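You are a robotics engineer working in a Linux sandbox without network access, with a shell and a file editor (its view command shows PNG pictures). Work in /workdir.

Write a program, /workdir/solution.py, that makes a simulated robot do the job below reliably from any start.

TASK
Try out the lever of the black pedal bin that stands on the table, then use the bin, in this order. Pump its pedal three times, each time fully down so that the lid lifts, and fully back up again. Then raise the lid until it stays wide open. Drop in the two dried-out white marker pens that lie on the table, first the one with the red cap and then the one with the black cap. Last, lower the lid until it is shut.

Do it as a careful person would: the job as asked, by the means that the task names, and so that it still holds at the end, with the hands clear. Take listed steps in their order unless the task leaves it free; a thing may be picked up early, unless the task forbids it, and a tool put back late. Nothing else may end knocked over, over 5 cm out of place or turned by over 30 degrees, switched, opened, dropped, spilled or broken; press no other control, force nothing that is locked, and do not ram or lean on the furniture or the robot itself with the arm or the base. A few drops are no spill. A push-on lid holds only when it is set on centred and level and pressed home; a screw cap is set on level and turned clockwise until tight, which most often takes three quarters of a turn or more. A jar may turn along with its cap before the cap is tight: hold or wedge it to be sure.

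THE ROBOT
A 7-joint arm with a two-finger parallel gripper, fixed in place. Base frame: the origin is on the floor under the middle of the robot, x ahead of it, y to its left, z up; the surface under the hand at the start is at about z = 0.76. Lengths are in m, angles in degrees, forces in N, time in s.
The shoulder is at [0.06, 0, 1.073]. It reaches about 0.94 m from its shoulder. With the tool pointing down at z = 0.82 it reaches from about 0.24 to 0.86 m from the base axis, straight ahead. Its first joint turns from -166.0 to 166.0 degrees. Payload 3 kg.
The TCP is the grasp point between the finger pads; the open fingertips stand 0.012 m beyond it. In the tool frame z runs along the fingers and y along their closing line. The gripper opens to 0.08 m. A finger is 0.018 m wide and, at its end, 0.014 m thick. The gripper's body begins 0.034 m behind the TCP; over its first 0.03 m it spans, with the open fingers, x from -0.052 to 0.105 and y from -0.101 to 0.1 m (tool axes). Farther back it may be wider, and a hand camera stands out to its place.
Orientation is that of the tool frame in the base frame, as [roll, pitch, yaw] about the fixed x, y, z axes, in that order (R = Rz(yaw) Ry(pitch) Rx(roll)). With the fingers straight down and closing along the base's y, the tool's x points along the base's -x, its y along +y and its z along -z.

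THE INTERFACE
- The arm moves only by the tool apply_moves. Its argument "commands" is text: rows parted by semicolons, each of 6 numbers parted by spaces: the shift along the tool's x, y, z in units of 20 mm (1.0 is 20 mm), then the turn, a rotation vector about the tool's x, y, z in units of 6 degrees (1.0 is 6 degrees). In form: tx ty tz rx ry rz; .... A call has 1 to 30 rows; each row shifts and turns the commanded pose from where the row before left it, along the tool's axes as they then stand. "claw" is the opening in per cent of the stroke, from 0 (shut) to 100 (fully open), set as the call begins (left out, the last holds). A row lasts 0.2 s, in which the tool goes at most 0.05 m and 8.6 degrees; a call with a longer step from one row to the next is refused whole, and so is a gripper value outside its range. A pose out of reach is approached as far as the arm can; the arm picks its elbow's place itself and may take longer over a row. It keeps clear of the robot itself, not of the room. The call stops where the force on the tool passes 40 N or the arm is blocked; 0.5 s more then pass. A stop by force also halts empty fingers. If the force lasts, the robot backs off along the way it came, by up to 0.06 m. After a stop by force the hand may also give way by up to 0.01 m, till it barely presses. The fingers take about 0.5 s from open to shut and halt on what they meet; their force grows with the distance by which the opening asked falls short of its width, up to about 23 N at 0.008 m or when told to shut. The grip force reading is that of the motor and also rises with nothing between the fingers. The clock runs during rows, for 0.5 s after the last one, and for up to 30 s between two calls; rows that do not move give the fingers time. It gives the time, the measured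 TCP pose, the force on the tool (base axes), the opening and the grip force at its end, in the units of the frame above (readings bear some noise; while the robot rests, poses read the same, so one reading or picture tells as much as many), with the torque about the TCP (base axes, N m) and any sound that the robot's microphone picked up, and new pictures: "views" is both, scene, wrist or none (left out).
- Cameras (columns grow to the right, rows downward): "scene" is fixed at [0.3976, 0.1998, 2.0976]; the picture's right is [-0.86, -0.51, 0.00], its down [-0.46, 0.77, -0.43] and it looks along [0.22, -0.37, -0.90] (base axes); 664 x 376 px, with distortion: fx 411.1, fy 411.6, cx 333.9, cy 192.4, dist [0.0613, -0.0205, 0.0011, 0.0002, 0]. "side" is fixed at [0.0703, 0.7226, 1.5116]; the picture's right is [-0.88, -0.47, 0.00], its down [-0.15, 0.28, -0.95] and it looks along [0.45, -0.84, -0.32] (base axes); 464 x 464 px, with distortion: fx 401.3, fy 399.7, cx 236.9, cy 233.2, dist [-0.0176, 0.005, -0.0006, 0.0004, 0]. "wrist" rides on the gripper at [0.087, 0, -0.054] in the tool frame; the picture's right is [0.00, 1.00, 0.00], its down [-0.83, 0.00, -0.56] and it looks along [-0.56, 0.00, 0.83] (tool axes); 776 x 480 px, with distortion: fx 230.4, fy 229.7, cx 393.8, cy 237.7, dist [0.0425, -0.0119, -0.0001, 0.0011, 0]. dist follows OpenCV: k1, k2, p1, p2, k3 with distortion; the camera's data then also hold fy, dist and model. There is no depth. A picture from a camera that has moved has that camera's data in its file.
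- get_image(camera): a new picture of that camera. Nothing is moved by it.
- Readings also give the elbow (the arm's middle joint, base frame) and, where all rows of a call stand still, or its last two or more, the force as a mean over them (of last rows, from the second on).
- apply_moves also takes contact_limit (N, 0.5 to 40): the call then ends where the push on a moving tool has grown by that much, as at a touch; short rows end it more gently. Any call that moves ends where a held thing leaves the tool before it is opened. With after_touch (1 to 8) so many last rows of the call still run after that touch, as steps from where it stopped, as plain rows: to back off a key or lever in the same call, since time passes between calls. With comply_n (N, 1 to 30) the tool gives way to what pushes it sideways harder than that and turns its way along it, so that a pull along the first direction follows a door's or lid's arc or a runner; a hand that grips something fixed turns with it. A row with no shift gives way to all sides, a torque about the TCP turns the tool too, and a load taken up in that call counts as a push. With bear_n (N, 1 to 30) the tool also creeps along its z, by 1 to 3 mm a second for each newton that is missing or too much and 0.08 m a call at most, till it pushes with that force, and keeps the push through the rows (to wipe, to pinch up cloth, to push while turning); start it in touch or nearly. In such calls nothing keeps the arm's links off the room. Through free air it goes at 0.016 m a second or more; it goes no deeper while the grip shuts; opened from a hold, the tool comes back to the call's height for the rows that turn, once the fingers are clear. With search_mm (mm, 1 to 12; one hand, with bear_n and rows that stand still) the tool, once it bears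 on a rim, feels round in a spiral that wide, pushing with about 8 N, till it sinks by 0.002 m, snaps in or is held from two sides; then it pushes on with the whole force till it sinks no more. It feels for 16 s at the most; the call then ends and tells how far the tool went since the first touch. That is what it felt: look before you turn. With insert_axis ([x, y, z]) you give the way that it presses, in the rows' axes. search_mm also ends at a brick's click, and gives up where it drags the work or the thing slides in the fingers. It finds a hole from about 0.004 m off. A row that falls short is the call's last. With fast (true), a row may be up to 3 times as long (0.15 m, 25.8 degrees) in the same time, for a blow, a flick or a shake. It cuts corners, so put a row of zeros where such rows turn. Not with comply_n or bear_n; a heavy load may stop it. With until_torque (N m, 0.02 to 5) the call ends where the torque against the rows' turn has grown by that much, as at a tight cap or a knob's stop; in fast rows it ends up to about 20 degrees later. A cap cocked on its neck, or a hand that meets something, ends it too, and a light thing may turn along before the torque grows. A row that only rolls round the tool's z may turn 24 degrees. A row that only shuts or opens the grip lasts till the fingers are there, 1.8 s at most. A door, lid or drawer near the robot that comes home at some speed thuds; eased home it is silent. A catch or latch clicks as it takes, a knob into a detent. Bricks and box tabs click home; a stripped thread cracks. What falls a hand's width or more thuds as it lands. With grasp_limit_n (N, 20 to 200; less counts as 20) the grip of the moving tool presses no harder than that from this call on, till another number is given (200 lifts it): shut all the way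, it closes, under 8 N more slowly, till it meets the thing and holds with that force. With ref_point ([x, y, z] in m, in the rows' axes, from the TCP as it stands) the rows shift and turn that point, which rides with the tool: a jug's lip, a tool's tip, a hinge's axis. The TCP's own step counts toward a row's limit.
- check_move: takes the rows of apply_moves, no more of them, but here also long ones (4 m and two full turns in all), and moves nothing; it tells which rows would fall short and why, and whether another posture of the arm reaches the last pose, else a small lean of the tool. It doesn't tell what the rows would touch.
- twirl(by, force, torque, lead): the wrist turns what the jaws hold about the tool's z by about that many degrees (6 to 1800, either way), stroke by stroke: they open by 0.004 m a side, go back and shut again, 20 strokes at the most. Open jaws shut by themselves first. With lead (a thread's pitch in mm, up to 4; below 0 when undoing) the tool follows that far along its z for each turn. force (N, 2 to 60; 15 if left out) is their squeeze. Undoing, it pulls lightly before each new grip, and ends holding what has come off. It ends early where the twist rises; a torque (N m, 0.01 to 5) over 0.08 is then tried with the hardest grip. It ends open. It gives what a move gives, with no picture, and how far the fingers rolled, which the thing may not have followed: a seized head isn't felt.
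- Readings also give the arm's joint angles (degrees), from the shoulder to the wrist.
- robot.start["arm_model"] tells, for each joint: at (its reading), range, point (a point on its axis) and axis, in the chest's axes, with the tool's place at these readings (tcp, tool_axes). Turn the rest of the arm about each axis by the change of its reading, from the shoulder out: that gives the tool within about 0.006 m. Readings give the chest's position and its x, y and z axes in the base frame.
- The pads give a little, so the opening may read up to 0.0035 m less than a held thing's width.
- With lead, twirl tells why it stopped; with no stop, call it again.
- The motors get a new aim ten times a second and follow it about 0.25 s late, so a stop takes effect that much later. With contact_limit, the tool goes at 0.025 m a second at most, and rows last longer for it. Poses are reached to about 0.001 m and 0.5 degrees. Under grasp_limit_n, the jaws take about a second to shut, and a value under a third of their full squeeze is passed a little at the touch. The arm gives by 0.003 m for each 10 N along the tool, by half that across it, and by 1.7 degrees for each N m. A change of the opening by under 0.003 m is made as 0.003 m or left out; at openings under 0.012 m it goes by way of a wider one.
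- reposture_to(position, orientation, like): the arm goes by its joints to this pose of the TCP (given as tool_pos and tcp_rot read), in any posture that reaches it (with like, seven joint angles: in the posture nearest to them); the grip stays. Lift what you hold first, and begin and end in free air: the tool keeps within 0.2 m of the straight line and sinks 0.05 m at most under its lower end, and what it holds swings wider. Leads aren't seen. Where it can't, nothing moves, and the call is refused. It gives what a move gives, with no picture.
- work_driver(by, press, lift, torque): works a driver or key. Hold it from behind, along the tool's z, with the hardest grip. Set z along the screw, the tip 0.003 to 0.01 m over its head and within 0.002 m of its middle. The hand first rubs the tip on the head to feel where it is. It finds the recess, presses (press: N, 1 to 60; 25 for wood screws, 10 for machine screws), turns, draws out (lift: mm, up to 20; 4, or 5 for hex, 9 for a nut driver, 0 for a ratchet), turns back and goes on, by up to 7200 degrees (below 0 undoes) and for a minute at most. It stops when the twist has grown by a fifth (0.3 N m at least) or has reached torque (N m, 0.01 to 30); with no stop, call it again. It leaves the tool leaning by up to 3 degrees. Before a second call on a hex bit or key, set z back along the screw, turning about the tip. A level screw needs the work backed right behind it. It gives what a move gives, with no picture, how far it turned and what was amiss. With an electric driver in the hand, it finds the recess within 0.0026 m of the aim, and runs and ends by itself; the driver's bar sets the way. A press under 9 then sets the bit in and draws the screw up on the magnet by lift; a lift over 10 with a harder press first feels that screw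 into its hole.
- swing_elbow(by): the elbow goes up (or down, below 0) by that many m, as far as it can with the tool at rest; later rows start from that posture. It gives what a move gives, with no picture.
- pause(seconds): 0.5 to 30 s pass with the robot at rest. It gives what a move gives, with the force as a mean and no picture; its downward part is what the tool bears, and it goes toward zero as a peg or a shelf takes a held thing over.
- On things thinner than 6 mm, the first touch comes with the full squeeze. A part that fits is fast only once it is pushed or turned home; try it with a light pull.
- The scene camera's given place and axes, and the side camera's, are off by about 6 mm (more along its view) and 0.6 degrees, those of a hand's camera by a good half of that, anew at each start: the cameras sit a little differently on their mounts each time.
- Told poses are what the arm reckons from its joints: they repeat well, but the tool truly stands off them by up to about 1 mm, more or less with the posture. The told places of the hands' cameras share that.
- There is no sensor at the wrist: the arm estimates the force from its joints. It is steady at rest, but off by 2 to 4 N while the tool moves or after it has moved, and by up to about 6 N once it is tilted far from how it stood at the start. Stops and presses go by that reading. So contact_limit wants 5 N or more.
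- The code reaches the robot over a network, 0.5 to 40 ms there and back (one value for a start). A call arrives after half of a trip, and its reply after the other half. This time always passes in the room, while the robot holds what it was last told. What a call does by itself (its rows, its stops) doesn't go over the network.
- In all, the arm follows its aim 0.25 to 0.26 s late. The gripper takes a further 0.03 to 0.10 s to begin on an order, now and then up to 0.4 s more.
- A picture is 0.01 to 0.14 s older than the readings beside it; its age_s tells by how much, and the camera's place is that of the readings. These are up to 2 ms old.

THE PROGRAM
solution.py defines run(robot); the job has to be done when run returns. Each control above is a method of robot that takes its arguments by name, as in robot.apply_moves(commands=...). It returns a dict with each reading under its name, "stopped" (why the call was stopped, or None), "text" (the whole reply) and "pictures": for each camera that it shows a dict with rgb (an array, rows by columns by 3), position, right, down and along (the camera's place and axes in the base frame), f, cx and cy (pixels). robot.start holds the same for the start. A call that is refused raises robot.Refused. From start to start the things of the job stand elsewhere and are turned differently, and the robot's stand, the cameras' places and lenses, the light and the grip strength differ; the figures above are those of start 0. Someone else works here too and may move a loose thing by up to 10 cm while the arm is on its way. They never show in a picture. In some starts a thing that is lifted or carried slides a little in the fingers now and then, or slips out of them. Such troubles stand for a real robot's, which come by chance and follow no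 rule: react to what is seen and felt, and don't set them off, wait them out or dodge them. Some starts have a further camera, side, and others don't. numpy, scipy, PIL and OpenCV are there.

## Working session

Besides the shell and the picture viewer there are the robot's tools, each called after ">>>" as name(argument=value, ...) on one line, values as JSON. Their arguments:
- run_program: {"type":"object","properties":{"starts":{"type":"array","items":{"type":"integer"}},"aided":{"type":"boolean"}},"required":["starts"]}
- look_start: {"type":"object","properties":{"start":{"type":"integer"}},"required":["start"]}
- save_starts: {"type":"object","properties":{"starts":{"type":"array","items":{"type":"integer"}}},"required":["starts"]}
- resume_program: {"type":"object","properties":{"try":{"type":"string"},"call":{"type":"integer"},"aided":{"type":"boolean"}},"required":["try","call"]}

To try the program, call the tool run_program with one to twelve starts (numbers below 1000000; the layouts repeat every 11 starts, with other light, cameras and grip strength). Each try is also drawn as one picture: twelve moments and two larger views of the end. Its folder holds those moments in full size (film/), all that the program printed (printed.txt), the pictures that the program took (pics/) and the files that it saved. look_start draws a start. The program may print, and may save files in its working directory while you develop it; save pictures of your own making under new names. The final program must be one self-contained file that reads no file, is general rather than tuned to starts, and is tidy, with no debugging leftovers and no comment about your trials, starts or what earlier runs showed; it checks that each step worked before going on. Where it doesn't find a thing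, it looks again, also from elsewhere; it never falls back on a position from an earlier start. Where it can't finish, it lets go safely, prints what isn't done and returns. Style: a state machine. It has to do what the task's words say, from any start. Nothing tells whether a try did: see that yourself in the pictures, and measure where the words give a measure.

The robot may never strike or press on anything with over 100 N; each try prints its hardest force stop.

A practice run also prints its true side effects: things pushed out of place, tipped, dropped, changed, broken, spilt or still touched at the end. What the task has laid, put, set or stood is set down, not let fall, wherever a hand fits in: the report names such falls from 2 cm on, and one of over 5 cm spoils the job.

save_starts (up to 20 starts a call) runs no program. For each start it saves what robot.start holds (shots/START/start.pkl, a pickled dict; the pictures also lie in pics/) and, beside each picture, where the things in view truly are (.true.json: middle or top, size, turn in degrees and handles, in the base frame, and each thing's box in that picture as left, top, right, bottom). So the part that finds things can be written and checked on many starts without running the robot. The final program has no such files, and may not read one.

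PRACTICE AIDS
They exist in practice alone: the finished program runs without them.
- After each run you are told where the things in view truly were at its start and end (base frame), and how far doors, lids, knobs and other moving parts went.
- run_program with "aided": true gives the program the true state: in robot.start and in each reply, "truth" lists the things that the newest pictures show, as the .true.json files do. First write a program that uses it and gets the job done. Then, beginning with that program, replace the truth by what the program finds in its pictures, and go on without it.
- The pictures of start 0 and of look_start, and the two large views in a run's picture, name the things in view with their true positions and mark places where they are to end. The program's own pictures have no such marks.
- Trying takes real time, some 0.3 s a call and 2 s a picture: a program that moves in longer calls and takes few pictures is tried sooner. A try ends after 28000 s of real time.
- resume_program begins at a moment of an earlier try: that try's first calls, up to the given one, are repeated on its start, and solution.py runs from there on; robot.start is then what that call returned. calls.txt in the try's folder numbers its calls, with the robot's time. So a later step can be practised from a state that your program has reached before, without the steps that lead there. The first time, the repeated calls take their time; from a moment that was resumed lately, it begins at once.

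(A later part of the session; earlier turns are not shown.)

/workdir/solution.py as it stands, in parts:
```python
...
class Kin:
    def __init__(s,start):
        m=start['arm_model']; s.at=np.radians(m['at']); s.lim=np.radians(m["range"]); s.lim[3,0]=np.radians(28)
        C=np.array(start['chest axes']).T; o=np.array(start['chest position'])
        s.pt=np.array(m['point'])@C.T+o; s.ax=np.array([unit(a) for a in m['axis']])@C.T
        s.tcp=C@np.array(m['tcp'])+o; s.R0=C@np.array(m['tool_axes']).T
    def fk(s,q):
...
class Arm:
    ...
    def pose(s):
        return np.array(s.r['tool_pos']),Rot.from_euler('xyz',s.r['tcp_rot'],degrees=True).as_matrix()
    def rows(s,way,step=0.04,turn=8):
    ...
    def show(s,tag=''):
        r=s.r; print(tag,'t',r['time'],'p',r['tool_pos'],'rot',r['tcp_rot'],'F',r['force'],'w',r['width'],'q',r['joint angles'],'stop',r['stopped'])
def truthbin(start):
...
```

View /workdir/view/a.png

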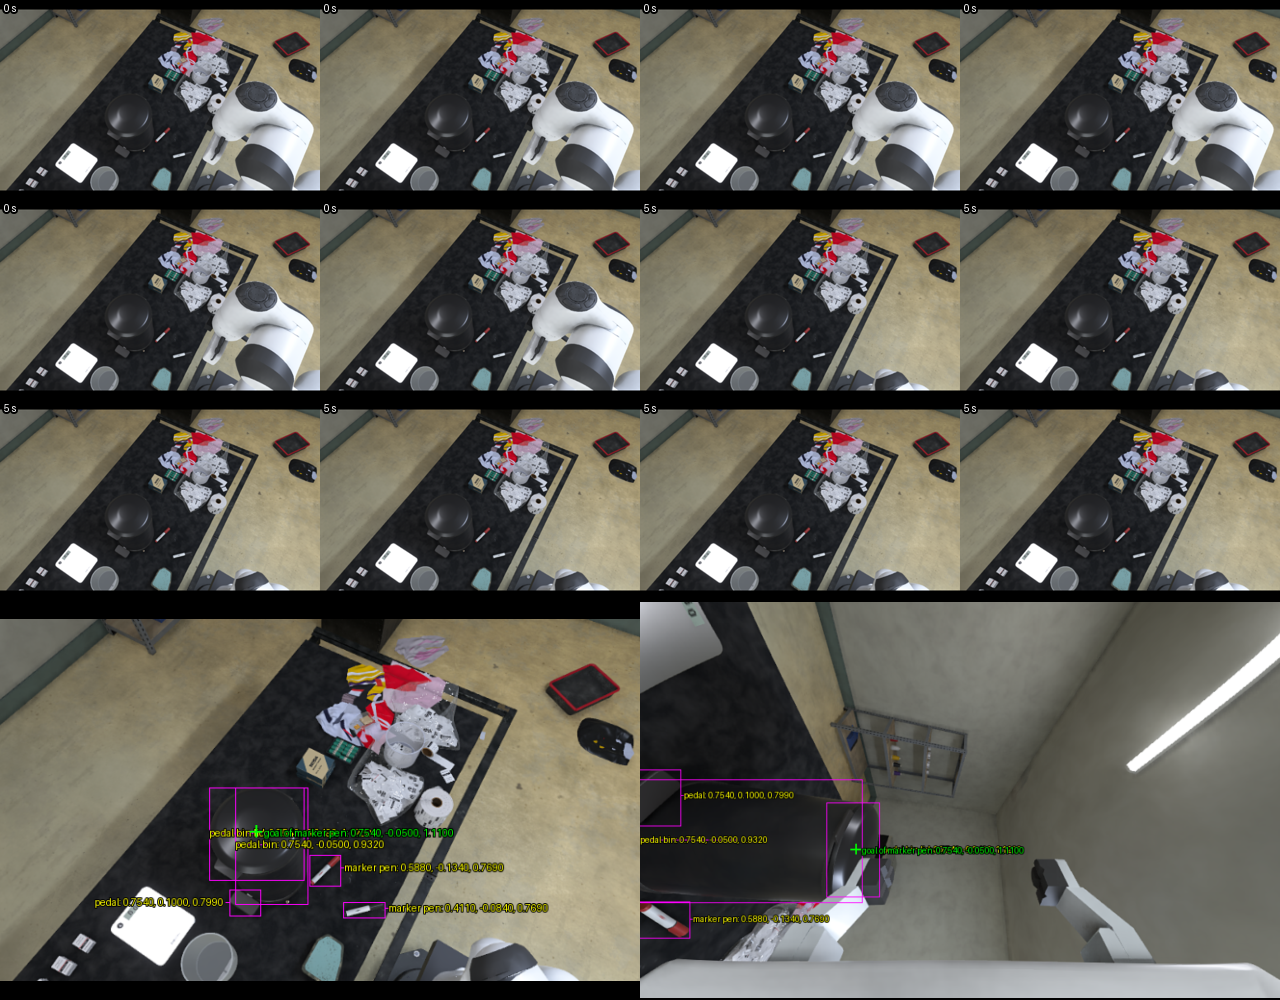

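```bash
mkdir -p /workdir/src; cd /workdir/src; cat > s1_geometry.py <<'EOF'
"""Pump a pedal bin's pedal, raise its lid, drop two marker pens in and lower the lid.

The program is a state machine (class Job). It finds the bin, the pens and the clutter in its
pictures, plans each hand pose against a model of the arm and the room, and checks each step.
Lengths are in metres and angles in radians, unless a name says otherwise.
"""
import cv2
import numpy as np
from scipy import ndimage
from scipy.spatial.transform import Rotation

# ----------------------------------------------------------------------------------------------
# Geometry
# ----------------------------------------------------------------------------------------------

TABLE_Z = 0.76
UP = np.array([0.0, 0.0, 1.0])


def unit(v):
    v = np.asarray(v, float)
    return v / np.linalg.norm(v, axis=-1, keepdims=True)


def turn(vector):
    """Rotation matrices of rotation vectors."""
    return Rotation.from_rotvec(vector).as_matrix()


def turn_of(matrix):
    """Rotation vectors of rotation matrices."""
    return Rotation.from_matrix(matrix).as_rotvec()


def frame(z, x):
    """Axes (as columns) with the given z, and with x as near to the given one as can be."""
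    z = unit(z)
    x = unit(x - z * np.sum(np.asarray(x) * z, -1, keepdims=True))
    return np.stack([x, np.cross(z, x), z], -1)


def heading(angle):
    """Level unit vectors."""
    angle = np.asarray(angle, float)
    return np.stack([np.cos(angle), np.sin(angle), np.zeros_like(angle)], -1)


def rings(profile, count):
    """Points on level circles about the z axis; the profile lists (radius, z)."""
    around = heading(np.linspace(0, 2 * np.pi, count, endpoint=False))
    return np.vstack([radius * around + z * UP for radius, z in profile])


def box_points(x, y, z, step):
    """Points on the faces of a box."""
    lines = [np.linspace(a, b, int(np.ceil((b - a) / step)) + 1) for a, b in (x, y, z)]
    grid = np.stack(np.meshgrid(*lines, indexing="ij"), -1)
    shell = np.ones(grid.shape[:3], bool)
    shell[1:-1, 1:-1, 1:-1] = False
    return grid[shell]


def cylinder_gap(points, centre, radius, bottom, top):
    """Signed distance from an upright cylinder."""
    out = np.hypot(points[..., 0] - centre[0], points[..., 1] - centre[1]) - radius
    over = np.maximum(points[..., 2] - top, bottom - points[..., 2])
    return np.where((out > 0) & (over > 0), np.hypot(out, over), np.maximum(out, over))


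def box_gap(points, low, high):
    """Signed distance from a box that is square to the axes."""
    out = np.maximum(np.array(low) - points, points - np.array(high))
    return np.linalg.norm(np.maximum(out, 0), axis=-1) + np.minimum(out.max(-1), 0)


EOF
cat > s2_things.py <<'EOF'
# ----------------------------------------------------------------------------------------------
# The things of the job
# ----------------------------------------------------------------------------------------------

def plate(x0, x1, half0, half1, corner, z0, z1):
    """Corner points of a flat plate with rounded corners; it is half0 wide at x0, half1 at x1."""
    outline = []
    for k, (x, y) in enumerate([(x1, half1), (x0, half0), (x0, -half0), (x1, -half1)]):
        middle = np.array([x, y, 0]) - corner * np.sqrt(2) * heading((k + 0.5) * np.pi / 2)
        outline.append(middle + corner * heading(np.linspace(k, k + 1, 4) * np.pi / 2))
    outline = np.vstack(outline)
    return np.vstack([outline + z0 * UP, outline + z1 * UP])


class Bin:
    """The bin's shape and place. Its frame stands on the table, with x toward the pedal."""

    RADIUS = 0.127
    RIM_Z = 0.347
    HINGE = np.array([-0.125, 0.0, 0.349])
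    WIDE_OPEN = np.radians(94)
    TAB_Z = 0.353
    PEDAL_Z = 0.044
    PEDAL_TRAVEL = 0.027
    FIXED_PARTS = {
        "foot": rings([(0.127, 0.0), (0.127, 0.022)], 48),
        "wall": rings([(0.1235, 0.022), (0.1235, 0.333)], 72),
        "band": rings([(0.126, 0.333), (0.126, 0.346)], 72),
        "pedal": plate(0.128, 0.175, 0.045, 0.045, 0.008, 0.035, 0.044),
    }
    LID_PARTS = {
        "lid": rings([(0.125, 0.349), (0.125, 0.356), (0.115, 0.366), (0.09, 0.378),
                      (0.05, 0.386), (0.01, 0.389)], 72),
        "tab": plate(0.11, 0.147, 0.04, 0.034, 0.006, 0.351, 0.355),
    }

    def __init__(self, x, y, yaw, z=TABLE_Z):
        self.yaw = yaw
        self.origin = np.array([x, y, z])
        self.axes = turn(yaw * UP)
        self.side = 1.0 if self.local(np.zeros(3))[1] > 0 else -1.0

    def world(self, points):
        return np.asarray(points, float) @ self.axes.T + self.origin

    def local(self, points):
        return (points - self.origin) @ self.axes

    def near_side(self, points):
        """World points, from bin coordinates whose y counts toward the robot."""
        return self.world(np.asarray(points, float) * [1, self.side, 1])

    @classmethod
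    def swing(cls, points, lid):
        """Where points of the shut lid are once it has turned by this angle (bin frame)."""
        return (points - cls.HINGE) @ turn([0, lid, 0]) + cls.HINGE

    def parts(self, lid):
        """The convex parts as world points, by name."""
        swung = {name: self.swing(points, lid) for name, points in self.LID_PARTS.items()}
        return {name: self.world(points) for name, points in {**self.FIXED_PARTS, **swung}.items()}

    def gap(self, points, lid):
        """Signed distance from the bin; an open bin is hollow."""
        local = self.local(points)
        on_lid = self.swing(local, -lid)
        body = cylinder_gap(local, (0, 0), self.RADIUS, -1, self.RIM_Z)
        if lid > 1:
            body = np.maximum(body, -cylinder_gap(local, (0, 0), self.RADIUS - 0.01, 0.03, 1))
        return np.minimum.reduce([
            body,
            box_gap(local, (0.12, -0.045, 0.015), (0.175, 0.045, self.PEDAL_Z)),
            cylinder_gap(on_lid, (0, 0), self.RADIUS, self.RIM_Z, 0.365),
            cylinder_gap(on_lid, (0, 0), 0.105, self.RIM_Z, 0.39),
            box_gap(on_lid, (0.11, -0.038, 0.35), (0.147, 0.038, 0.356))])


class Pen:
    """A marker lying on the table: its middle and the unit vector toward its cap."""

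    LENGTH = 0.135
    RADIUS = 0.009

    def __init__(self, colour, middle, toward_cap):
        self.colour, self.middle, self.axis = colour, middle, toward_cap

    def gap(self, points):
        along = np.clip((points - self.middle) @ self.axis, -self.LENGTH / 2, self.LENGTH / 2)
        nearest = self.middle + along[..., None] * self.axis
        return np.linalg.norm(points - nearest, axis=-1) - self.RADIUS


EOF
cat > s4_arm.py <<'EOF'
# ----------------------------------------------------------------------------------------------
# The arm: its model and its moves
# ----------------------------------------------------------------------------------------------

FINGERTIP = 0.012
FULL_OPENING = 0.08
CAMERA_PLACE = np.array([0.087, 0.0, -0.054])
CAMERA_AXES = frame([-0.56, 0.0, 0.83], [1.0, 0.0, 0.0])
HAND = np.vstack([
    box_points((-0.021, 0.021), (-0.103, 0.103), (-0.075, -0.034), 0.021),
    box_points((-0.024, 0.024), (-0.1, 0.1), (-0.12, -0.09), 0.05),
    box_points((-0.052, -0.03), (-0.021, 0.021), (-0.083, -0.044), 0.022),
    box_points((-0.013, 0.013), (-0.013, 0.013), (-0.027, -0.002), 0.03) @ CAMERA_AXES.T
    + CAMERA_PLACE,
    np.linspace([0.035, 0, -0.093], [0.08, 0, -0.075], 4),
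    box_points((-0.018, 0.018), (-0.095, -0.06), (-0.15, -0.115), 0.04),
    rings([(0.046, -0.112), (0.046, -0.14), (0.046, -0.17)], 12)])
PAD = box_points((-0.009, 0.009), (0.0, 0.014), (-0.006, FINGERTIP), 0.02)
KNUCKLE = box_points((-0.0105, 0.0105), (0.012, 0.026), (-0.034, -0.02), 0.03)


def both_fingers(points, opening):
    one = points + [0, opening / 2, 0]
    return np.vstack([one, one * [1, -1, 1]])


def hand_points(opening, pads=True):
    """Points on the hand's surface, in the tool frame."""
    finger = np.vstack([PAD, KNUCKLE]) if pads else KNUCKLE
    return np.vstack([HAND, both_fingers(finger, opening)])


def placed(points, p, R):
    """Tool-frame points at each of the poses (p, R)."""
    return p[..., None, :] + points @ np.swapaxes(R, -1, -2)


class Chain:
    """Kinematics of the arm, for many postures at once."""

    LEAST_ELBOW_BEND = np.radians(28)

    def __init__(self, start):
        model = start["arm_model"]
        chest, axes = np.array(start["chest position"]), np.array(start["chest axes"])
        self.at = np.radians(model["at"])
        self.low, self.high = np.radians(model["range"]).T
        self.low[3] = self.LEAST_ELBOW_BEND
        self.points = np.array(model["point"]) @ axes + chest
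        self.axes = unit(np.array(model["axis"]) @ axes)
        self.tcp = np.array(model["tcp"]) @ axes + chest
        self.tool = (np.array(model["tool_axes"]) @ axes).T

    def forward(self, q):
        """Tool positions and axes, and a point and the direction of each joint's axis."""
        R, shift, points, axes = np.tile(np.eye(3), (len(q), 1, 1)), 0.0, [], []
        for i in range(7):
            points.append(R @ self.points[i] + shift)
            axes.append(R @ self.axes[i])
            R = R @ turn((q[:, i:i + 1] - self.at[i]) * self.axes[i])
            shift = points[-1] - R @ self.points[i]
        return R @ self.tcp + shift, R @ self.tool, np.stack(points, 1), np.stack(axes, 1)

    def solve(self, p, R, q, steps):
        """Postures near q that reach the poses, and how far each one falls short."""
        for _ in range(steps):
            tcp, tool, points, axes = self.forward(q)
            miss = np.hstack([p - tcp, 0.3 * turn_of(R @ tool.transpose(0, 2, 1))])
            if np.abs(miss).max() < 3e-4:
                break
            effect = np.concatenate([np.cross(axes, tcp[:, None] - points), 0.3 * axes], 2)
            normal = effect.transpose(0, 2, 1) @ effect + 4e-4 * np.eye(6)
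            step = (effect @ np.linalg.solve(normal, miss[..., None]))[..., 0]
            step *= np.minimum(1, 0.3 / (np.abs(step).max(1, keepdims=True) + 1e-9))
            q = np.clip(q + step, self.low, self.high)
        return q, np.linalg.norm(miss, axis=1)

    def links(self, q):
        """Spheres that cover the arm from elbow to wrist: centres and radii."""
        tcp, tool, points, axes = self.forward(q)
        elbow, wrist, along, aside = points[:, 3], points[:, 4], axes[:, 4], axes[:, 5]
        back = -tool[:, :, 2]
        spheres = [(elbow + 0.06 * axes[:, 3], 0.062), (elbow - 0.06 * axes[:, 3], 0.062),
                   (wrist - 0.3 * along, 0.062), (wrist - 0.23 * along, 0.06),
                   (wrist - 0.16 * along + 0.06 * aside, 0.045),
                   (wrist - 0.08 * along + 0.085 * aside, 0.042),
                   (wrist + 0.08 * aside, 0.052), (wrist + 0.01 * aside, 0.056),
                   (tcp + 0.2 * back, 0.05), (tcp + 0.245 * back, 0.05),
                   ((wrist + tcp + 0.207 * back) / 2, 0.05)]
        return np.stack([c for c, _ in spheres], 1), np.array([r for _, r in spheres])

    def slack(self, q):
        """The least angle that is left to a joint's limit."""
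        return np.minimum(q - self.low, self.high - q).min(-1)


class Room:
    """What the arm has to keep clear of."""

    COLUMN = ((0.05, 0.0), 0.1, 0.0, 1.14)
    MAST = ((-0.18, 0.165), 0.08, 0.0, 1.65)
    UNSEEN_HEIGHT = 0.16

    def __init__(self):
        self.bin, self.lid, self.clutter, self.pens = None, 0.0, None, {}

    def gap(self, points, ignore=None):
        """Distance from the nearest thing, leaving out the pen of the colour to ignore."""
        height = points[..., 2] - TABLE_Z
        gaps = [cylinder_gap(points, *self.COLUMN), cylinder_gap(points, *self.MAST), height]
        gaps.append(self.clutter.gap(points) if self.clutter else height - self.UNSEEN_HEIGHT)
        if self.bin:
            gaps.append(self.bin.gap(points, self.lid))
        gaps += [pen.gap(points) for colour, pen in self.pens.items() if colour != ignore]
        return np.minimum.reduce(gaps)


class Trouble(Exception):
    """A step did not go as planned."""


class Arm:
    """Moves the robot, and remembers its last readings and the pose last asked of it."""

    TRAVEL_GAP = 0.05
    JOINT_WEIGHTS = np.array([1.0, 1.0, 1.0, 0.8, 0.5, 0.5, 0.3])

    def __init__(self, robot, room):
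        self.robot, self.room = robot, room
        self.chain = Chain(robot.start)
        self.random = np.random.default_rng(0)
        self.load = np.zeros((0, 3))
        self.take(robot.start)

    def take(self, reply, aim=None):
        self.reply = reply
        self.p = np.array(reply["tool_pos"])
        self.R = Rotation.from_euler("xyz", reply["tcp_rot"], degrees=True).as_matrix()
        self.q = np.radians(reply["joint angles"])
        self.force = np.array(reply["force"])
        self.opening = reply["width"]
        self.stopped = reply["stopped"]
        reached = aim is not None and not self.stopped and np.linalg.norm(aim[0] - self.p) < 0.015
        self.aim = aim if reached else (self.p, self.R)

    def heard(self, sound):
        return sound in self.reply["text"].partition("heard:")[2]

    # Straight moves

    def glide(self, poses, step=0.03, rest=0, opening=None, **options):
        """Go in straight lines through the poses, then rest for so many rows; tell if it did."""
        p, R = self.aim
        rows, aims = [], []
        for next_p, next_R in poses:
            shift, spin = next_p - p, turn_of(R.T @ next_R)
            count = int(np.ceil(max(np.linalg.norm(shift) / step,
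                                    np.linalg.norm(spin) / np.radians(7), 1e-3)))
            for _ in range(count):
                rows.append(np.r_[R.T @ shift / 0.02, np.degrees(spin) / 6] / count)
                p, R = p + shift / count, R @ turn(spin / count)
                aims.append((p, R))
        rows += [np.zeros(6)] * rest
        aims += [(p, R)] * rest
        if opening is not None:
            options["claw"] = float(100 * opening / FULL_OPENING)
        for first in range(0, len(rows), 30):
            text = "; ".join(" ".join(f"{v:.5f}" for v in row) for row in rows[first:first + 30])
            self.take(self.robot.apply_moves(commands=text, **options), aims[first:first + 30][-1])
            if self.stopped:
                return False
        return np.linalg.norm(self.p - p) < 0.015

    def shift(self, by, **options):
        return self.glide([(self.aim[0] + by, self.aim[1])], **options)

    def grip(self, opening):
        self.glide([], rest=3, opening=opening)

    # Planned moves

    def link_gaps(self, q):
        centres, radii = self.chain.links(q)
        return (self.room.gap(centres) - radii).min(-1)

    def gaps(self, q):
        """How clear of the room the arm, the hand and its load are in each posture."""
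        points = np.vstack([hand_points(self.opening), self.load])
        hand = self.room.gap(placed(points, *self.chain.forward(q)[:2])).min(-1)
        return np.minimum(hand, self.link_gaps(q))

    def postures(self, p, R, tries=8):
        """For each way (p: ways x poses x 3), the best first posture and its merit.

        The merit is in metres of clearance: at most 0, less where the links come near the room,
        a joint nears its limit or the posture is far from the present one.
        """
        ways, count = p.shape[:2]
        p, R = np.repeat(p, tries, 0), np.repeat(R, tries, 0)
        q = np.array([0, 0.2, 0, 1.8, 0, 1.2, -0.8]) + self.random.uniform(-1, 1, (len(p), 7)) * [
            0.6, 0.3, 0.7, 0.3, 2.0, 0.3, 2.4]
        q[:, 0] += np.arctan2(p[:, 0, 1], p[:, 0, 0])
        q[::tries] = self.q
        first, worst = self.chain.solve(p[:, 0], R[:, 0], q, 50)
        q, slack, gap, jump = first, self.chain.slack(first), self.link_gaps(first), 0.0
        for k in range(1, count):
            before = q
            q, miss = self.chain.solve(p[:, k], R[:, k], q, 8)
            worst, jump = np.maximum(worst, miss), np.maximum(jump, np.abs(q - before).max(1))
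            slack, gap = np.minimum(slack, self.chain.slack(q)), np.minimum(gap, self.link_gaps(q))
        merit = (np.minimum(gap - 0.03, 0) + 0.04 * np.minimum(slack - 0.15, 0)
                 + 0.05 * np.minimum(0.4 - jump, 0) - 0.001 * np.abs(first[:, 2])
                 - 0.001 * np.linalg.norm((first - self.q) * self.JOINT_WEIGHTS, axis=1))
        merit = np.where((worst < 0.001) & (gap > 0.005), merit, -np.inf).reshape(ways, tries)
        best = merit.argmax(1)
        return first.reshape(ways, tries, 7)[np.arange(ways), best], merit.max(1)

    def route(self, goal):
        """Postures that lead to the goal clear of the room: straight, else by way of one or two."""
        ends = self.gaps(np.array([self.q, goal]))
        share = np.linspace(0, 1, 16)

        def clear(a, b, gap_a, gap_b):
            need = np.minimum(np.minimum(gap_a + 0.1 * share, gap_b + 0.1 * (1 - share)) - 0.004,
                              self.TRAVEL_GAP)
            return np.all(self.gaps(a + share[:, None] * (b - a)) > need)

        def length(q):
            return np.linalg.norm(q * self.JOINT_WEIGHTS, axis=-1)

        if clear(self.q, goal, *ends):
            return [goal]
        vias = self.q + self.random.uniform(0, 1, (600, 1)) * (goal - self.q)
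        vias += self.random.normal(0, 1, (600, 7)) * self.random.uniform(0.05, 0.6, (600, 1))
        vias = np.clip(vias, self.chain.low + 0.1, self.chain.high - 0.1)
        vias = vias[self.gaps(vias) > self.TRAVEL_GAP]
        outs, ins = [], []
        for via in vias[np.argsort(length(vias - self.q) + length(vias - goal))][:250]:
            out, back = clear(self.q, via, ends[0], 1), clear(via, goal, 1, ends[1])
            if out and back:
                return [via, goal]
            outs += [via] * bool(out)
            ins += [via] * bool(back)
        for a in outs[:10]:
            for b in ins[:10]:
                if clear(a, b, 1, 1):
                    return [a, b, goal]
        raise Trouble("found no clear way for the arm")

    def travel(self, goal):
        """Go by the joints to a posture, in steps short enough to keep to the checked route."""
        for corner in self.route(goal):
            begin = self.q
            count = int(np.ceil(np.abs((corner - begin) * self.JOINT_WEIGHTS).max() / 0.6 + 1e-3))
            for q in np.linspace(begin, corner, count + 1)[1:]:
                p, R = (v[0] for v in self.chain.forward(q[None])[:2])
                try:
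                    reply = self.robot.reposture_to(
                        position=p.tolist(), like=np.degrees(q).tolist(),
                        orientation=Rotation.from_matrix(R).as_euler("xyz", degrees=True).tolist())
                except self.robot.Refused as refusal:
                    raise Trouble(f"a move was refused: {refusal}")
                self.take(reply, (p, R))
                if self.stopped:
                    raise Trouble(f"a move was stopped: {self.stopped}")

    def go_to_best(self, p, R, merits=0.0, tries=8):
        """Travel to the first pose of the best of several ways, and tell which way that is."""
        postures, ease = self.postures(p, R, tries)
        best = int(np.argmax(ease + merits))
        if not np.isfinite(ease[best]):
            raise Trouble("the arm can't reach the place")
        self.travel(postures[best])
        return best

    def aim_camera(self, eye, target):
        """Bring the hand's camera to a place, or as near as it gets, and point it at the target."""
        rolls = np.radians([0, -25, 25, -50, 50])
        toward_robot = unit(self.chain.points[0] - eye)
        ways = []
        for back in (0.0, 0.05, 0.1, 0.15):
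            place = eye + back * toward_robot
            for roll in rolls:
                camera = frame(target - place, toward_robot * [1, 1, 0] - 0.5 * UP)
                R = camera @ turn(roll * UP) @ CAMERA_AXES.T
                ways.append((place - R @ CAMERA_PLACE, R, -0.2 * back - 0.004 * abs(roll)))
        p, R, merits = (np.array(v) for v in zip(*ways))
        gaps = self.room.gap(placed(hand_points(self.opening), p, R)).min(-1)
        self.go_to_best(p[:, None], R[:, None], merits + np.minimum(gaps - self.TRAVEL_GAP, 0))


EOF
cat > ../dev/ex6.py <<'EOF'
import pickle,time
def run(robot):
    room=Room(); arm=Arm(robot,room)
    t=robot.start['truth']; t=t['things'] if isinstance(t,dict) else t
    b=[o for o in t if o['name']=='pedal bin'][0]
    room.bin=B=Bin(b['centre'][0],b['centre'][1],np.radians(b['yaw']-90))
    out=[]
    for eye,tg in (((-0.05,0.5,0.5),(-0.05,0.15,0.05)),((-0.3,0.27,0.5),(-0.05,0.12,0.1)),((0.19,0.13,0.53),(0.15,0,0.2)),((0.45,0.3,0.38),(0.1,0.05,0.18))):
        t0=time.process_time()
        arm.aim_camera(B.near_side(eye),B.near_side(tg)); arm.glide([],rest=1,views='wrist')
        print(arm.reply['time'],arm.reply['joint angles'],B.local(arm.reply['pictures']['wrist']['position']).round(3),arm.stopped,round(time.process_time()-t0,2))
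        out.append(arm.reply['pictures']['wrist'])
    f=np.radians(53); z=-heading(f); R=B.axes@frame(z,heading(f+np.pi/2)); p=B.world([0.145,0.02,0.353]-0.12*z)
    arm.go_to_best(p[None,None],R[None,None],tries=16); arm.glide([],rest=1,views='wrist'); out.append(arm.reply['pictures']['wrist']); print(arm.reply['joint angles'])
    arm.glide([(B.world([0.145,0.02,0.353]-0.05*z),R)],rest=2,opening=0.036,views='wrist'); out.append(arm.reply['pictures']['wrist'])
    pickle.dump(dict(views=out,start=robot.start['pictures'],truth=t),open('data.pkl','wb'))
EOF
cat s1_geometry.py s2_things.py s4_arm.py ../dev/ex6.py > ../solution.py
```

```text
(no output)
```

>>> run_program(starts=[0,1,2,3,4,5,6,7,8,9,10,11], aided=true)

```text
start 0: the program ran to its end; ended at 27 s after 19 calls; force stops 0; side effects: none; picture: runs/007_start0/film.png
truly, at the start (base frame, m): pedal middle [0.754, 0.1, 0.799], turned to -0.0 degrees (shut 0.0, open 6.0); pedal bin lid middle [0.754, -0.049, 1.123], turned to -0.0 degrees (shut 0.0, open 94.0); marker pen middle [0.588, -0.134, 0.769], turned -104.0 degrees; pedal bin middle [0.754, -0.05, 0.932], turned 180.0 degrees; marker pen middle [0.411, -0.084, 0.769], turned -136.0 degrees
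truly, at the end (base frame, m): pedal middle [0.754, 0.1, 0.799], turned to -0.0 degrees (shut 0.0, open 6.0); pedal bin lid middle [0.754, -0.049, 1.123], turned to -0.0 degrees (shut 0.0, open 94.0); marker pen middle [0.588, -0.134, 0.769], turned -104.0 degrees; pedal bin middle [0.754, -0.05, 0.932], turned 180.0 degrees; marker pen middle [0.411, -0.084, 0.769], turned -136.0 degrees; spare tub middle [0.73, 0.29, 0.819], turned -90.0 degrees; concrete weight middle [0.436, 0.111, 0.786], turned -90.0 degrees
truly, parts that move: pedal turns from 0 (shut) to 6 (open) degrees: -0 at the start, -0 to -0 on the way, -0 at the end; pedal bin lid turns from 0 (shut) to 94 (open) degrees: -0 at the start, -0 to -0 on the way, -0 at the end; iron heat dial turns from 0 (shut) to 270 (open) degrees: 0 at the start, 0 to 0 on the way, 0 at the end
5.3 [7.0, -52.5, -16.4, 140.8, -14.1, 86.7, -5.4] [-0.049  0.499  0.499] None 0.44
12.9 [-39.1, 39.5, -4.9, 44.1, 26.5, 134.3, -22.7] [-0.299  0.269  0.499] None 0.69
18.1 [9.6, 30.1, -0.6, 52.0, 4.3, 108.7, 25.3] [0.191 0.129 0.529] None 0.14
21.8 [50.0, 37.4, -0.9, 64.3, -37.9, 123.0, 46.3] [0.451 0.299 0.38 ] None 0.07
[44.1, 5.6, -11.4, 128.0, -103.4, 74.9, 45.7]

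start 1: the program ran to its end; ended at 23 s after 17 calls; force stops 0; side effects: none; picture: runs/007_start1/film.png
truly, at the start (base frame, m): pedal middle [0.8, 0.148, 0.799], turned to -0.0 degrees (shut 0.0, open 6.0); pedal bin lid middle [0.8, -0.001, 1.123], turned to -0.0 degrees (shut 0.0, open 94.0); marker pen middle [0.634, -0.277, 0.769], turned 110.0 degrees; pedal bin middle [0.8, -0.002, 0.932], turned -180.0 degrees; marker pen middle [0.399, -0.074, 0.769], turned -145.0 degrees
truly, at the end (base frame, m): pedal middle [0.8, 0.148, 0.799], turned to -0.0 degrees (shut 0.0, open 6.0); pedal bin lid middle [0.8, -0.001, 1.123], turned to -0.0 degrees (shut 0.0, open 94.0); marker pen middle [0.634, -0.277, 0.769], turned 110.0 degrees; pedal bin middle [0.8, -0.002, 0.932], turned -180.0 degrees; marker pen middle [0.399, -0.074, 0.769], turned -145.0 degrees; spare tub middle [0.73, 0.29, 0.819], turned -90.0 degrees; concrete weight middle [0.482, 0.159, 0.786], turned -90.0 degrees; kitchen scale middle [0.97, 0.3, 0.769], turned 90.0 degrees
truly, parts that move: pedal turns from 0 (shut) to 6 (open) degrees: -0 at the start, -0 to -0 on the way, -0 at the end; pedal bin lid turns from 0 (shut) to 94 (open) degrees: -0 at the start, -0 to -0 on the way, -0 at the end; iron heat dial turns from 0 (shut) to 270 (open) degrees: 0 at the start, 0 to 0 on the way, 0 at the end
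4.3 [18.1, -46.4, -13.9, 138.5, -18.9, 84.0, -2.2] [-0.049  0.499  0.5  ] None 0.41
10.2 [-32.3, 40.7, -6.5, 41.5, 28.9, 132.1, -21.3] [-0.299  0.27   0.499] None 0.24
14.1 [8.5, 35.8, -0.6, 44.9, 15.0, 103.4, 45.5] [0.19  0.129 0.529] None 0.13
17.5 [49.5, 43.1, -4.0, 49.5, -31.1, 117.5, 63.0] [0.45  0.299 0.38 ] None 0.07
[32.5, 15.2, 2.2, 115.1, -102.6, 76.6, 41.8]

start 2: the program ran to its end; ended at 23 s after 16 calls; force stops 0; side effects: none; picture: runs/007_start2/film.png
truly, at the start (base frame, m): pedal middle [0.668, -0.464, 0.799], turned to -0.0 degrees (shut 0.0, open 6.0); pedal bin lid middle [0.562, -0.569, 1.123], turned to -0.0 degrees (shut 0.0, open 94.0); marker pen middle [0.18, -0.532, 0.769], turned 165.0 degrees; pedal bin middle [0.562, -0.57, 0.932], turned 135.0 degrees; marker pen middle [0.269, -0.328, 0.769], turned 90.0 degrees
truly, at the end (base frame, m): pedal middle [0.668, -0.464, 0.799], turned to -0.0 degrees (shut 0.0, open 6.0); pedal bin lid middle [0.562, -0.569, 1.123], turned to -0.0 degrees (shut 0.0, open 94.0); marker pen middle [0.18, -0.532, 0.769], turned 165.0 degrees; pedal bin middle [0.562, -0.57, 0.932], turned 135.0 degrees; marker pen middle [0.269, -0.328, 0.769], turned 90.0 degrees; spare tub middle [0.721, -0.311, 0.819], turned -135.0 degrees; concrete weight middle [0.45, -0.232, 0.786], turned -135.0 degrees; kitchen scale middle [0.898, -0.474, 0.769], turned 45.0 degrees
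truly, parts that move: pedal turns from 0 (shut) to 6 (open) degrees: -0 at the start, -0 to -0 on the way, -0 at the end; pedal bin lid turns from 0 (shut) to 94 (open) degrees: -0 at the start, -0 to -0 on the way, -0 at the end
3.9 [-90.9, -37.8, 16.1, 132.2, 20.8, 85.9, -20.4] [-0.051  0.499  0.499] None 0.07
8.1 [-79.3, 23.6, 6.9, 64.3, 3.2, 106.3, -64.4] [-0.3    0.27   0.499] None 0.07
13.0 [-44.0, 38.1, 5.6, 41.6, 12.5, 103.6, 46.2] [0.189 0.13  0.529] None 0.12
16.8 [4.8, 54.7, -8.9, 36.5, -38.8, 127.4, 34.7] [0.449 0.3   0.379] None 0.07
[-14.3, 13.7, -1.9, 116.8, -105.9, 71.6, 43.3]

start 3: the program ran to its end; ended at 24 s after 17 calls; force stops 0; side effects: none; picture: runs/007_start3/film.png
truly, at the start (base frame, m): pedal middle [0.668, -0.455, 0.799], turned to -0.0 degrees (shut 0.0, open 6.0); pedal bin lid middle [0.562, -0.561, 1.123], turned to -0.0 degrees (shut 0.0, open 94.0); marker pen middle [0.332, -0.368, 0.769], turned -67.0 degrees; pedal bin middle [0.562, -0.561, 0.932], turned 135.0 degrees; marker pen middle [0.364, -0.291, 0.769], turned 135.0 degrees
truly, at the end (base frame, m): pedal middle [0.668, -0.455, 0.799], turned to -0.0 degrees (shut 0.0, open 6.0); pedal bin lid middle [0.562, -0.561, 1.123], turned to -0.0 degrees (shut 0.0, open 94.0); marker pen middle [0.332, -0.368, 0.769], turned -67.0 degrees; pedal bin middle [0.562, -0.561, 0.932], turned 135.0 degrees; marker pen middle [0.364, -0.291, 0.769], turned 135.0 degrees; spare tub middle [0.792, -0.311, 0.819], turned -135.0 degrees; concrete weight middle [0.45, -0.222, 0.786], turned -135.0 degrees
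truly, parts that move: pedal turns from 0 (shut) to 6 (open) degrees: -0 at the start, -0 to -0 on the way, -0 at the end; pedal bin lid turns from 0 (shut) to 94 (open) degrees: -0 at the start, -0 to -0 on the way, -0 at the end
5.0 [-89.0, -39.1, 15.1, 133.1, 20.2, 86.3, -20.1] [-0.05   0.498  0.5  ] None 0.2
9.0 [-74.6, 21.2, 0.7, 67.7, 5.1, 105.2, -65.8] [-0.299  0.269  0.5  ] None 0.07
13.9 [-41.4, 35.1, 1.3, 46.5, 15.0, 101.8, 44.9] [0.19  0.13  0.529] None 0.1
17.6 [6.2, 56.3, -11.6, 33.9, -36.8, 128.5, 33.6] [0.451 0.298 0.38 ] None 0.07
[-11.0, 13.5, -4.4, 117.2, -104.8, 72.0, 43.3]

start 4: the program ran to its end; ended at 24 s after 18 calls; force stops 0; side effects: none; picture: runs/007_start4/film.png
truly, at the start (base frame, m): pedal middle [0.677, -0.454, 0.799], turned to -0.0 degrees (shut 0.0, open 6.0); pedal bin lid middle [0.572, -0.559, 1.123], turned to -0.0 degrees (shut 0.0, open 94.0); marker pen middle [0.17, -0.557, 0.769], turned -11.0 degrees; pedal bin middle [0.571, -0.56, 0.932], turned 135.0 degrees; marker pen middle [0.187, -0.344, 0.769], turned -100.0 degrees
truly, at the end (base frame, m): pedal middle [0.677, -0.454, 0.799], turned to -0.0 degrees (shut 0.0, open 6.0); pedal bin lid middle [0.572, -0.559, 1.123], turned to -0.0 degrees (shut 0.0, open 94.0); marker pen middle [0.17, -0.557, 0.769], turned -11.0 degrees; pedal bin middle [0.571, -0.56, 0.932], turned 135.0 degrees; marker pen middle [0.187, -0.344, 0.769], turned -100.0 degrees; spare tub middle [0.721, -0.311, 0.819], turned -135.0 degrees; concrete weight middle [0.46, -0.221, 0.786], turned -135.0 degrees; kitchen scale middle [0.898, -0.474, 0.769], turned 45.0 degrees
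truly, parts that move: pedal turns from 0 (shut) to 6 (open) degrees: -0 at the start, -0 to -0 on the way, -0 at the end; pedal bin lid turns from 0 (shut) to 94 (open) degrees: -0 at the start, -0 to -0 on the way, -0 at the end
6.2 [-82.7, -38.2, 12.3, 133.2, 17.4, 84.7, -17.0] [-0.05  0.5   0.5 ] None 0.23
10.3 [-76.9, 20.9, 4.8, 68.2, 3.9, 104.3, -64.8] [-0.3    0.271  0.5  ] None 0.05
15.3 [-42.1, 40.3, 4.4, 37.7, 12.9, 105.4, 46.5] [0.19  0.131 0.529] None 0.11
18.8 [-0.3, 37.7, -0.5, 58.3, -33.3, 112.7, 64.1] [0.449 0.3   0.38 ] None 0.06
[-12.0, 14.7, -2.9, 115.6, -104.7, 72.3, 42.8]

start 5: the program ran to its end; ended at 25 s after 18 calls; force stops 0; side effects: none; picture: runs/007_start5/film.png
truly, at the start (base frame, m): pedal middle [0.744, 0.1, 0.799], turned to -0.0 degrees (shut 0.0, open 6.0); pedal bin lid middle [0.744, -0.049, 1.123], turned to -0.0 degrees (shut 0.0, open 94.0); marker pen middle [0.673, -0.258, 0.769], turned -124.0 degrees; pedal bin middle [0.744, -0.05, 0.932], turned -180.0 degrees; marker pen middle [0.405, -0.176, 0.769], turned -161.0 degrees
truly, at the end (base frame, m): pedal middle [0.744, 0.1, 0.799], turned to -0.0 degrees (shut 0.0, open 6.0); pedal bin lid middle [0.744, -0.049, 1.123], turned to -0.0 degrees (shut 0.0, open 94.0); marker pen middle [0.673, -0.258, 0.769], turned -124.0 degrees; pedal bin middle [0.744, -0.05, 0.932], turned -180.0 degrees; marker pen middle [0.405, -0.176, 0.769], turned -161.0 degrees; spare tub middle [0.73, 0.29, 0.819], turned -90.0 degrees; concrete weight middle [0.426, 0.111, 0.786], turned -90.0 degrees
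truly, parts that move: pedal turns from 0 (shut) to 6 (open) degrees: -0 at the start, -0 to -0 on the way, -0 at the end; pedal bin lid turns from 0 (shut) to 94 (open) degrees: -0 at the start, -0 to -0 on the way, -0 at the end; iron heat dial turns from 0 (shut) to 270 (open) degrees: 0 at the start, 0 to 0 on the way, 0 at the end
4.5 [6.5, -54.4, -16.4, 141.7, -14.1, 87.7, -4.9] [-0.05   0.501  0.499] None 0.45
12.3 [-38.6, 36.1, -5.9, 49.9, 25.5, 132.5, -24.6] [-0.3    0.271  0.499] None 0.8
16.3 [15.2, 34.8, 0.8, 44.5, -9.5, 115.8, 5.5] [0.19  0.131 0.53 ] None 0.13
19.7 [50.9, 35.4, -1.3, 67.5, -37.1, 122.1, 47.5] [0.449 0.301 0.38 ] None 0.07
[44.8, 4.2, -11.4, 129.7, -103.3, 75.5, 45.8]

start 6: the program ran to its end; ended at 23 s after 16 calls; force stops 0; side effects: none; picture: runs/007_start6/film.png
truly, at the start (base frame, m): pedal middle [0.63, -0.488, 0.799], turned to -0.0 degrees (shut 0.0, open 6.0); pedal bin lid middle [0.525, -0.594, 1.123], turned to -0.0 degrees (shut 0.0, open 94.0); marker pen middle [0.333, -0.561, 0.769], turned -129.0 degrees; pedal bin middle [0.524, -0.595, 0.932], turned 135.0 degrees; marker pen middle [0.371, -0.365, 0.769], turned -45.0 degrees
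truly, at the end (base frame, m): pedal middle [0.63, -0.488, 0.799], turned to -0.0 degrees (shut 0.0, open 6.0); pedal bin lid middle [0.525, -0.594, 1.123], turned to -0.0 degrees (shut 0.0, open 94.0); marker pen middle [0.333, -0.561, 0.769], turned -129.0 degrees; pedal bin middle [0.524, -0.595, 0.932], turned 135.0 degrees; marker pen middle [0.371, -0.365, 0.769], turned -45.0 degrees; spare tub middle [0.757, -0.346, 0.819], turned -135.0 degrees; concrete weight middle [0.413, -0.256, 0.786], turned -135.0 degrees
truly, parts that move: pedal turns from 0 (shut) to 6 (open) degrees: -0 at the start, -0 to -0 on the way, -0 at the end; pedal bin lid turns from 0 (shut) to 94 (open) degrees: -0 at the start, -0 to -0 on the way, -0 at the end; iron heat dial turns from 0 (shut) to 270 (open) degrees: 0 at the start, 0 to 0 on the way, 0 at the end
4.3 [-75.7, -32.9, -2.2, 130.6, 14.1, 84.6, -13.5] [-0.051  0.499  0.5  ] None 0.53
8.7 [-78.7, 31.2, 0.7, 51.9, 4.9, 113.0, -66.7] [-0.3    0.269  0.5  ] None 0.09
13.7 [-45.4, 30.6, 0.1, 54.1, 16.5, 98.9, 42.7] [0.189 0.129 0.529] None 0.15
17.5 [0.2, 37.6, -2.5, 64.2, -40.1, 117.8, 43.2] [0.449 0.299 0.379] None 0.09
[-17.6, 9.6, -2.6, 122.3, -109.4, 69.3, 45.8]

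start 7: the program ran to its end; ended at 24 s after 17 calls; force stops 0; side effects: none; picture: runs/007_start7/film.png
truly, at the start (base frame, m): pedal middle [0.648, -0.506, 0.799], turned to -0.0 degrees (shut 0.0, open 6.0); pedal bin lid middle [0.543, -0.612, 1.123], turned to -0.0 degrees (shut 0.0, open 94.0); marker pen middle [0.29, -0.632, 0.769], turned 126.0 degrees; pedal bin middle [0.542, -0.612, 0.932], turned 135.0 degrees; marker pen middle [0.388, -0.503, 0.769], turned -131.0 degrees
truly, at the end (base frame, m): pedal middle [0.648, -0.506, 0.799], turned to -0.0 degrees (shut 0.0, open 6.0); pedal bin lid middle [0.543, -0.612, 1.123], turned to -0.0 degrees (shut 0.0, open 94.0); marker pen middle [0.29, -0.632, 0.769], turned 126.0 degrees; pedal bin middle [0.542, -0.612, 0.932], turned 135.0 degrees; marker pen middle [0.388, -0.503, 0.769], turned -131.0 degrees; spare tub middle [0.792, -0.382, 0.819], turned -135.0 degrees; concrete weight middle [0.431, -0.273, 0.786], turned -135.0 degrees
truly, parts that move: pedal turns from 0 (shut) to 6 (open) degrees: -0 at the start, -0 to -0 on the way, -0 at the end; pedal bin lid turns from 0 (shut) to 94 (open) degrees: -0 at the start, -0 to -0 on the way, -0 at the end
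3.9 [-75.5, -29.5, -0.3, 128.0, 14.3, 83.1, -13.6] [-0.051  0.501  0.499] None 0.22
9.6 [-78.0, 40.6, 2.0, 36.0, 4.3, 118.6, -65.6] [-0.3    0.271  0.5  ] None 0.09
14.6 [-48.9, 44.8, 9.3, 30.5, 10.7, 107.6, 47.1] [0.19  0.131 0.529] None 0.15
18.3 [-2.4, 43.3, -0.3, 54.8, -42.6, 120.0, 40.7] [0.45  0.301 0.38 ] None 0.08
[-17.7, 13.1, -3.8, 117.6, -109.7, 67.7, 44.7]

start 8: the program ran to its end; ended at 24 s after 18 calls; force stops 0; side effects: none; picture: runs/007_start8/film.png
truly, at the start (base frame, m): pedal middle [0.578, -0.437, 0.799], turned to -0.0 degrees (shut 0.0, open 6.0); pedal bin lid middle [0.473, -0.542, 1.123], turned to -0.0 degrees (shut 0.0, open 94.0); marker pen middle [0.286, -0.65, 0.769], turned 45.0 degrees; pedal bin middle [0.472, -0.543, 0.932], turned 135.0 degrees; marker pen middle [0.228, -0.327, 0.769], turned -119.0 degrees
truly, at the end (base frame, m): pedal middle [0.578, -0.437, 0.799], turned to -0.0 degrees (shut 0.0, open 6.0); pedal bin lid middle [0.473, -0.542, 1.123], turned to -0.0 degrees (shut 0.0, open 94.0); marker pen middle [0.286, -0.65, 0.769], turned 45.0 degrees; pedal bin middle [0.472, -0.543, 0.932], turned 135.0 degrees; marker pen middle [0.228, -0.327, 0.769], turned -119.0 degrees; spare tub middle [0.721, -0.311, 0.819], turned -135.0 degrees; concrete weight middle [0.361, -0.204, 0.786], turned -135.0 degrees
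truly, parts that move: pedal turns from 0 (shut) to 6 (open) degrees: -0 at the start, -0 to -0 on the way, -0 at the end; pedal bin lid turns from 0 (shut) to 94 (open) degrees: -0 at the start, -0 to -0 on the way, -0 at the end; iron heat dial turns from 0 (shut) to 270 (open) degrees: 0 at the start, 0 to 0 on the way, 0 at the end
4.1 [-93.1, -42.5, 2.5, 136.8, 19.3, 92.7, -20.5] [-0.05   0.499  0.5  ] None 0.09
9.5 [-85.0, 33.4, -1.1, 50.3, 12.2, 126.8, -47.0] [-0.3    0.269  0.5  ] None 0.09
15.4 [-35.8, 27.0, 3.4, 57.1, -9.1, 110.3, 5.8] [0.19  0.129 0.53 ] None 0.14
18.9 [1.6, 26.2, 1.6, 81.7, -37.6, 117.0, 50.6] [0.45  0.299 0.379] None 0.08
[-5.7, -0.5, -9.9, 135.2, -107.4, 73.4, 47.5]

start 9: the program ran to its end; ended at 23 s after 17 calls; force stops 0; side effects: none; picture: runs/007_start9/film.png
truly, at the start (base frame, m): pedal middle [0.8, 0.143, 0.799], turned to -0.0 degrees (shut 0.0, open 6.0); pedal bin lid middle [0.8, -0.006, 1.123], turned to -0.0 degrees (shut 0.0, open 94.0); marker pen middle [0.615, -0.247, 0.769], turned 107.0 degrees; pedal bin middle [0.8, -0.007, 0.932], turned 180.0 degrees; marker pen middle [0.383, -0.089, 0.769], turned -56.0 degrees
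truly, at the end (base frame, m): pedal middle [0.8, 0.143, 0.799], turned to -0.0 degrees (shut 0.0, open 6.0); pedal bin lid middle [0.8, -0.006, 1.123], turned to -0.0 degrees (shut 0.0, open 94.0); marker pen middle [0.615, -0.247, 0.769], turned 107.0 degrees; pedal bin middle [0.8, -0.007, 0.932], turned 180.0 degrees; marker pen middle [0.383, -0.089, 0.769], turned -56.0 degrees; spare tub middle [0.73, 0.29, 0.819], turned -90.0 degrees; concrete weight middle [0.482, 0.154, 0.786], turned -90.0 degrees; kitchen scale middle [0.97, 0.3, 0.769], turned 90.0 degrees
truly, parts that move: pedal turns from 0 (shut) to 6 (open) degrees: -0 at the start, -0 to -0 on the way, -0 at the end; pedal bin lid turns from 0 (shut) to 94 (open) degrees: -0 at the start, -0 to -0 on the way, -0 at the end
3.9 [17.3, -46.4, -14.3, 138.4, -18.5, 83.7, -2.7] [-0.049  0.5    0.499] None 0.19
10.1 [-33.2, 42.4, -5.6, 38.8, 28.8, 133.1, -20.6] [-0.299  0.27   0.499] None 0.36
14.1 [7.9, 34.8, -0.2, 46.6, 14.8, 102.4, 45.4] [0.191 0.13  0.53 ] None 0.13
17.7 [48.6, 41.6, -2.5, 51.9, -32.1, 116.6, 63.9] [0.451 0.3   0.379] None 0.07
[32.3, 14.8, 1.9, 115.6, -102.8, 76.3, 42.1]

start 10: the program ran to its end; ended at 22 s after 16 calls; force stops 0; side effects: none; picture: runs/007_start10/film.png
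truly, at the start (base frame, m): pedal middle [0.603, -0.461, 0.799], turned to -0.0 degrees (shut 0.0, open 6.0); pedal bin lid middle [0.497, -0.566, 1.123], turned to -0.0 degrees (shut 0.0, open 94.0); marker pen middle [0.2, -0.513, 0.769], turned -170.0 degrees; pedal bin middle [0.496, -0.567, 0.932], turned 135.0 degrees; marker pen middle [0.232, -0.346, 0.769], turned 39.0 degrees
truly, at the end (base frame, m): pedal middle [0.603, -0.461, 0.799], turned to -0.0 degrees (shut 0.0, open 6.0); pedal bin lid middle [0.497, -0.566, 1.123], turned to -0.0 degrees (shut 0.0, open 94.0); marker pen middle [0.2, -0.513, 0.769], turned -170.0 degrees; pedal bin middle [0.496, -0.567, 0.932], turned 135.0 degrees; marker pen middle [0.232, -0.346, 0.769], turned 39.0 degrees; spare tub middle [0.721, -0.311, 0.819], turned -135.0 degrees; concrete weight middle [0.385, -0.228, 0.786], turned -135.0 degrees
truly, parts that move: pedal turns from 0 (shut) to 6 (open) degrees: -0 at the start, -0 to -0 on the way, -0 at the end; pedal bin lid turns from 0 (shut) to 94 (open) degrees: -0 at the start, -0 to -0 on the way, -0 at the end; iron heat dial turns from 0 (shut) to 270 (open) degrees: 0 at the start, 0 to 0 on the way, 0 at the end
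3.9 [-95.9, -38.8, 8.7, 133.9, 21.5, 90.7, -22.1] [-0.049  0.5    0.499] None 0.07
8.2 [-85.0, 22.1, 6.6, 66.3, 2.6, 108.5, -66.5] [-0.298  0.27   0.5  ] None 0.07
12.7 [-44.5, 32.5, 7.6, 48.7, 1.5, 109.3, 25.8] [0.19  0.13  0.529] None 0.12
16.5 [2.7, 31.3, -2.7, 74.1, -38.0, 117.1, 46.8] [0.451 0.3   0.38 ] None 0.07
[-11.6, 4.2, -6.4, 129.5, -108.5, 71.3, 47.0]

start 11: the program ran to its end; ended at 26 s after 18 calls; force stops 0; side effects: none; picture: runs/007_start11/film.png
truly, at the start (base frame, m): pedal middle [0.754, 0.1, 0.799], turned to -0.0 degrees (shut 0.0, open 6.0); pedal bin lid middle [0.754, -0.049, 1.123], turned to -0.0 degrees (shut 0.0, open 94.0); marker pen middle [0.588, -0.134, 0.769], turned -104.0 degrees; pedal bin middle [0.754, -0.05, 0.932], turned -180.0 degrees; marker pen middle [0.411, -0.084, 0.769], turned -135.0 degrees
truly, at the end (base frame, m): pedal middle [0.754, 0.1, 0.799], turned to -0.0 degrees (shut 0.0, open 6.0); pedal bin lid middle [0.754, -0.049, 1.123], turned to -0.0 degrees (shut 0.0, open 94.0); marker pen middle [0.588, -0.134, 0.769], turned -104.0 degrees; pedal bin middle [0.754, -0.05, 0.932], turned -180.0 degrees; marker pen middle [0.411, -0.084, 0.769], turned -135.0 degrees; spare tub middle [0.73, 0.29, 0.819], turned -90.0 degrees; concrete weight middle [0.436, 0.111, 0.786], turned -90.0 degrees
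truly, parts that move: pedal turns from 0 (shut) to 6 (open) degrees: -0 at the start, -0 to -0 on the way, -0 at the end; pedal bin lid turns from 0 (shut) to 94 (open) degrees: -0 at the start, -0 to -0 on the way, -0 at the end; iron heat dial turns from 0 (shut) to 270 (open) degrees: 0 at the start, 0 to 0 on the way, 0 at the end
4.5 [7.0, -52.7, -16.4, 140.9, -14.2, 86.6, -5.1] [-0.05   0.499  0.499] None 0.51
13.7 [-38.1, 38.9, -6.7, 45.1, 27.1, 133.8, -23.4] [-0.3    0.27   0.499] None 0.91
17.4 [7.7, 30.4, 2.6, 51.7, 2.9, 109.0, 25.9] [0.189 0.129 0.529] None 0.16
20.8 [48.2, 37.0, 1.9, 65.0, -39.1, 123.0, 47.1] [0.448 0.299 0.38 ] None 0.07
[41.3, 5.4, -8.7, 128.1, -103.8, 74.8, 45.8]
```

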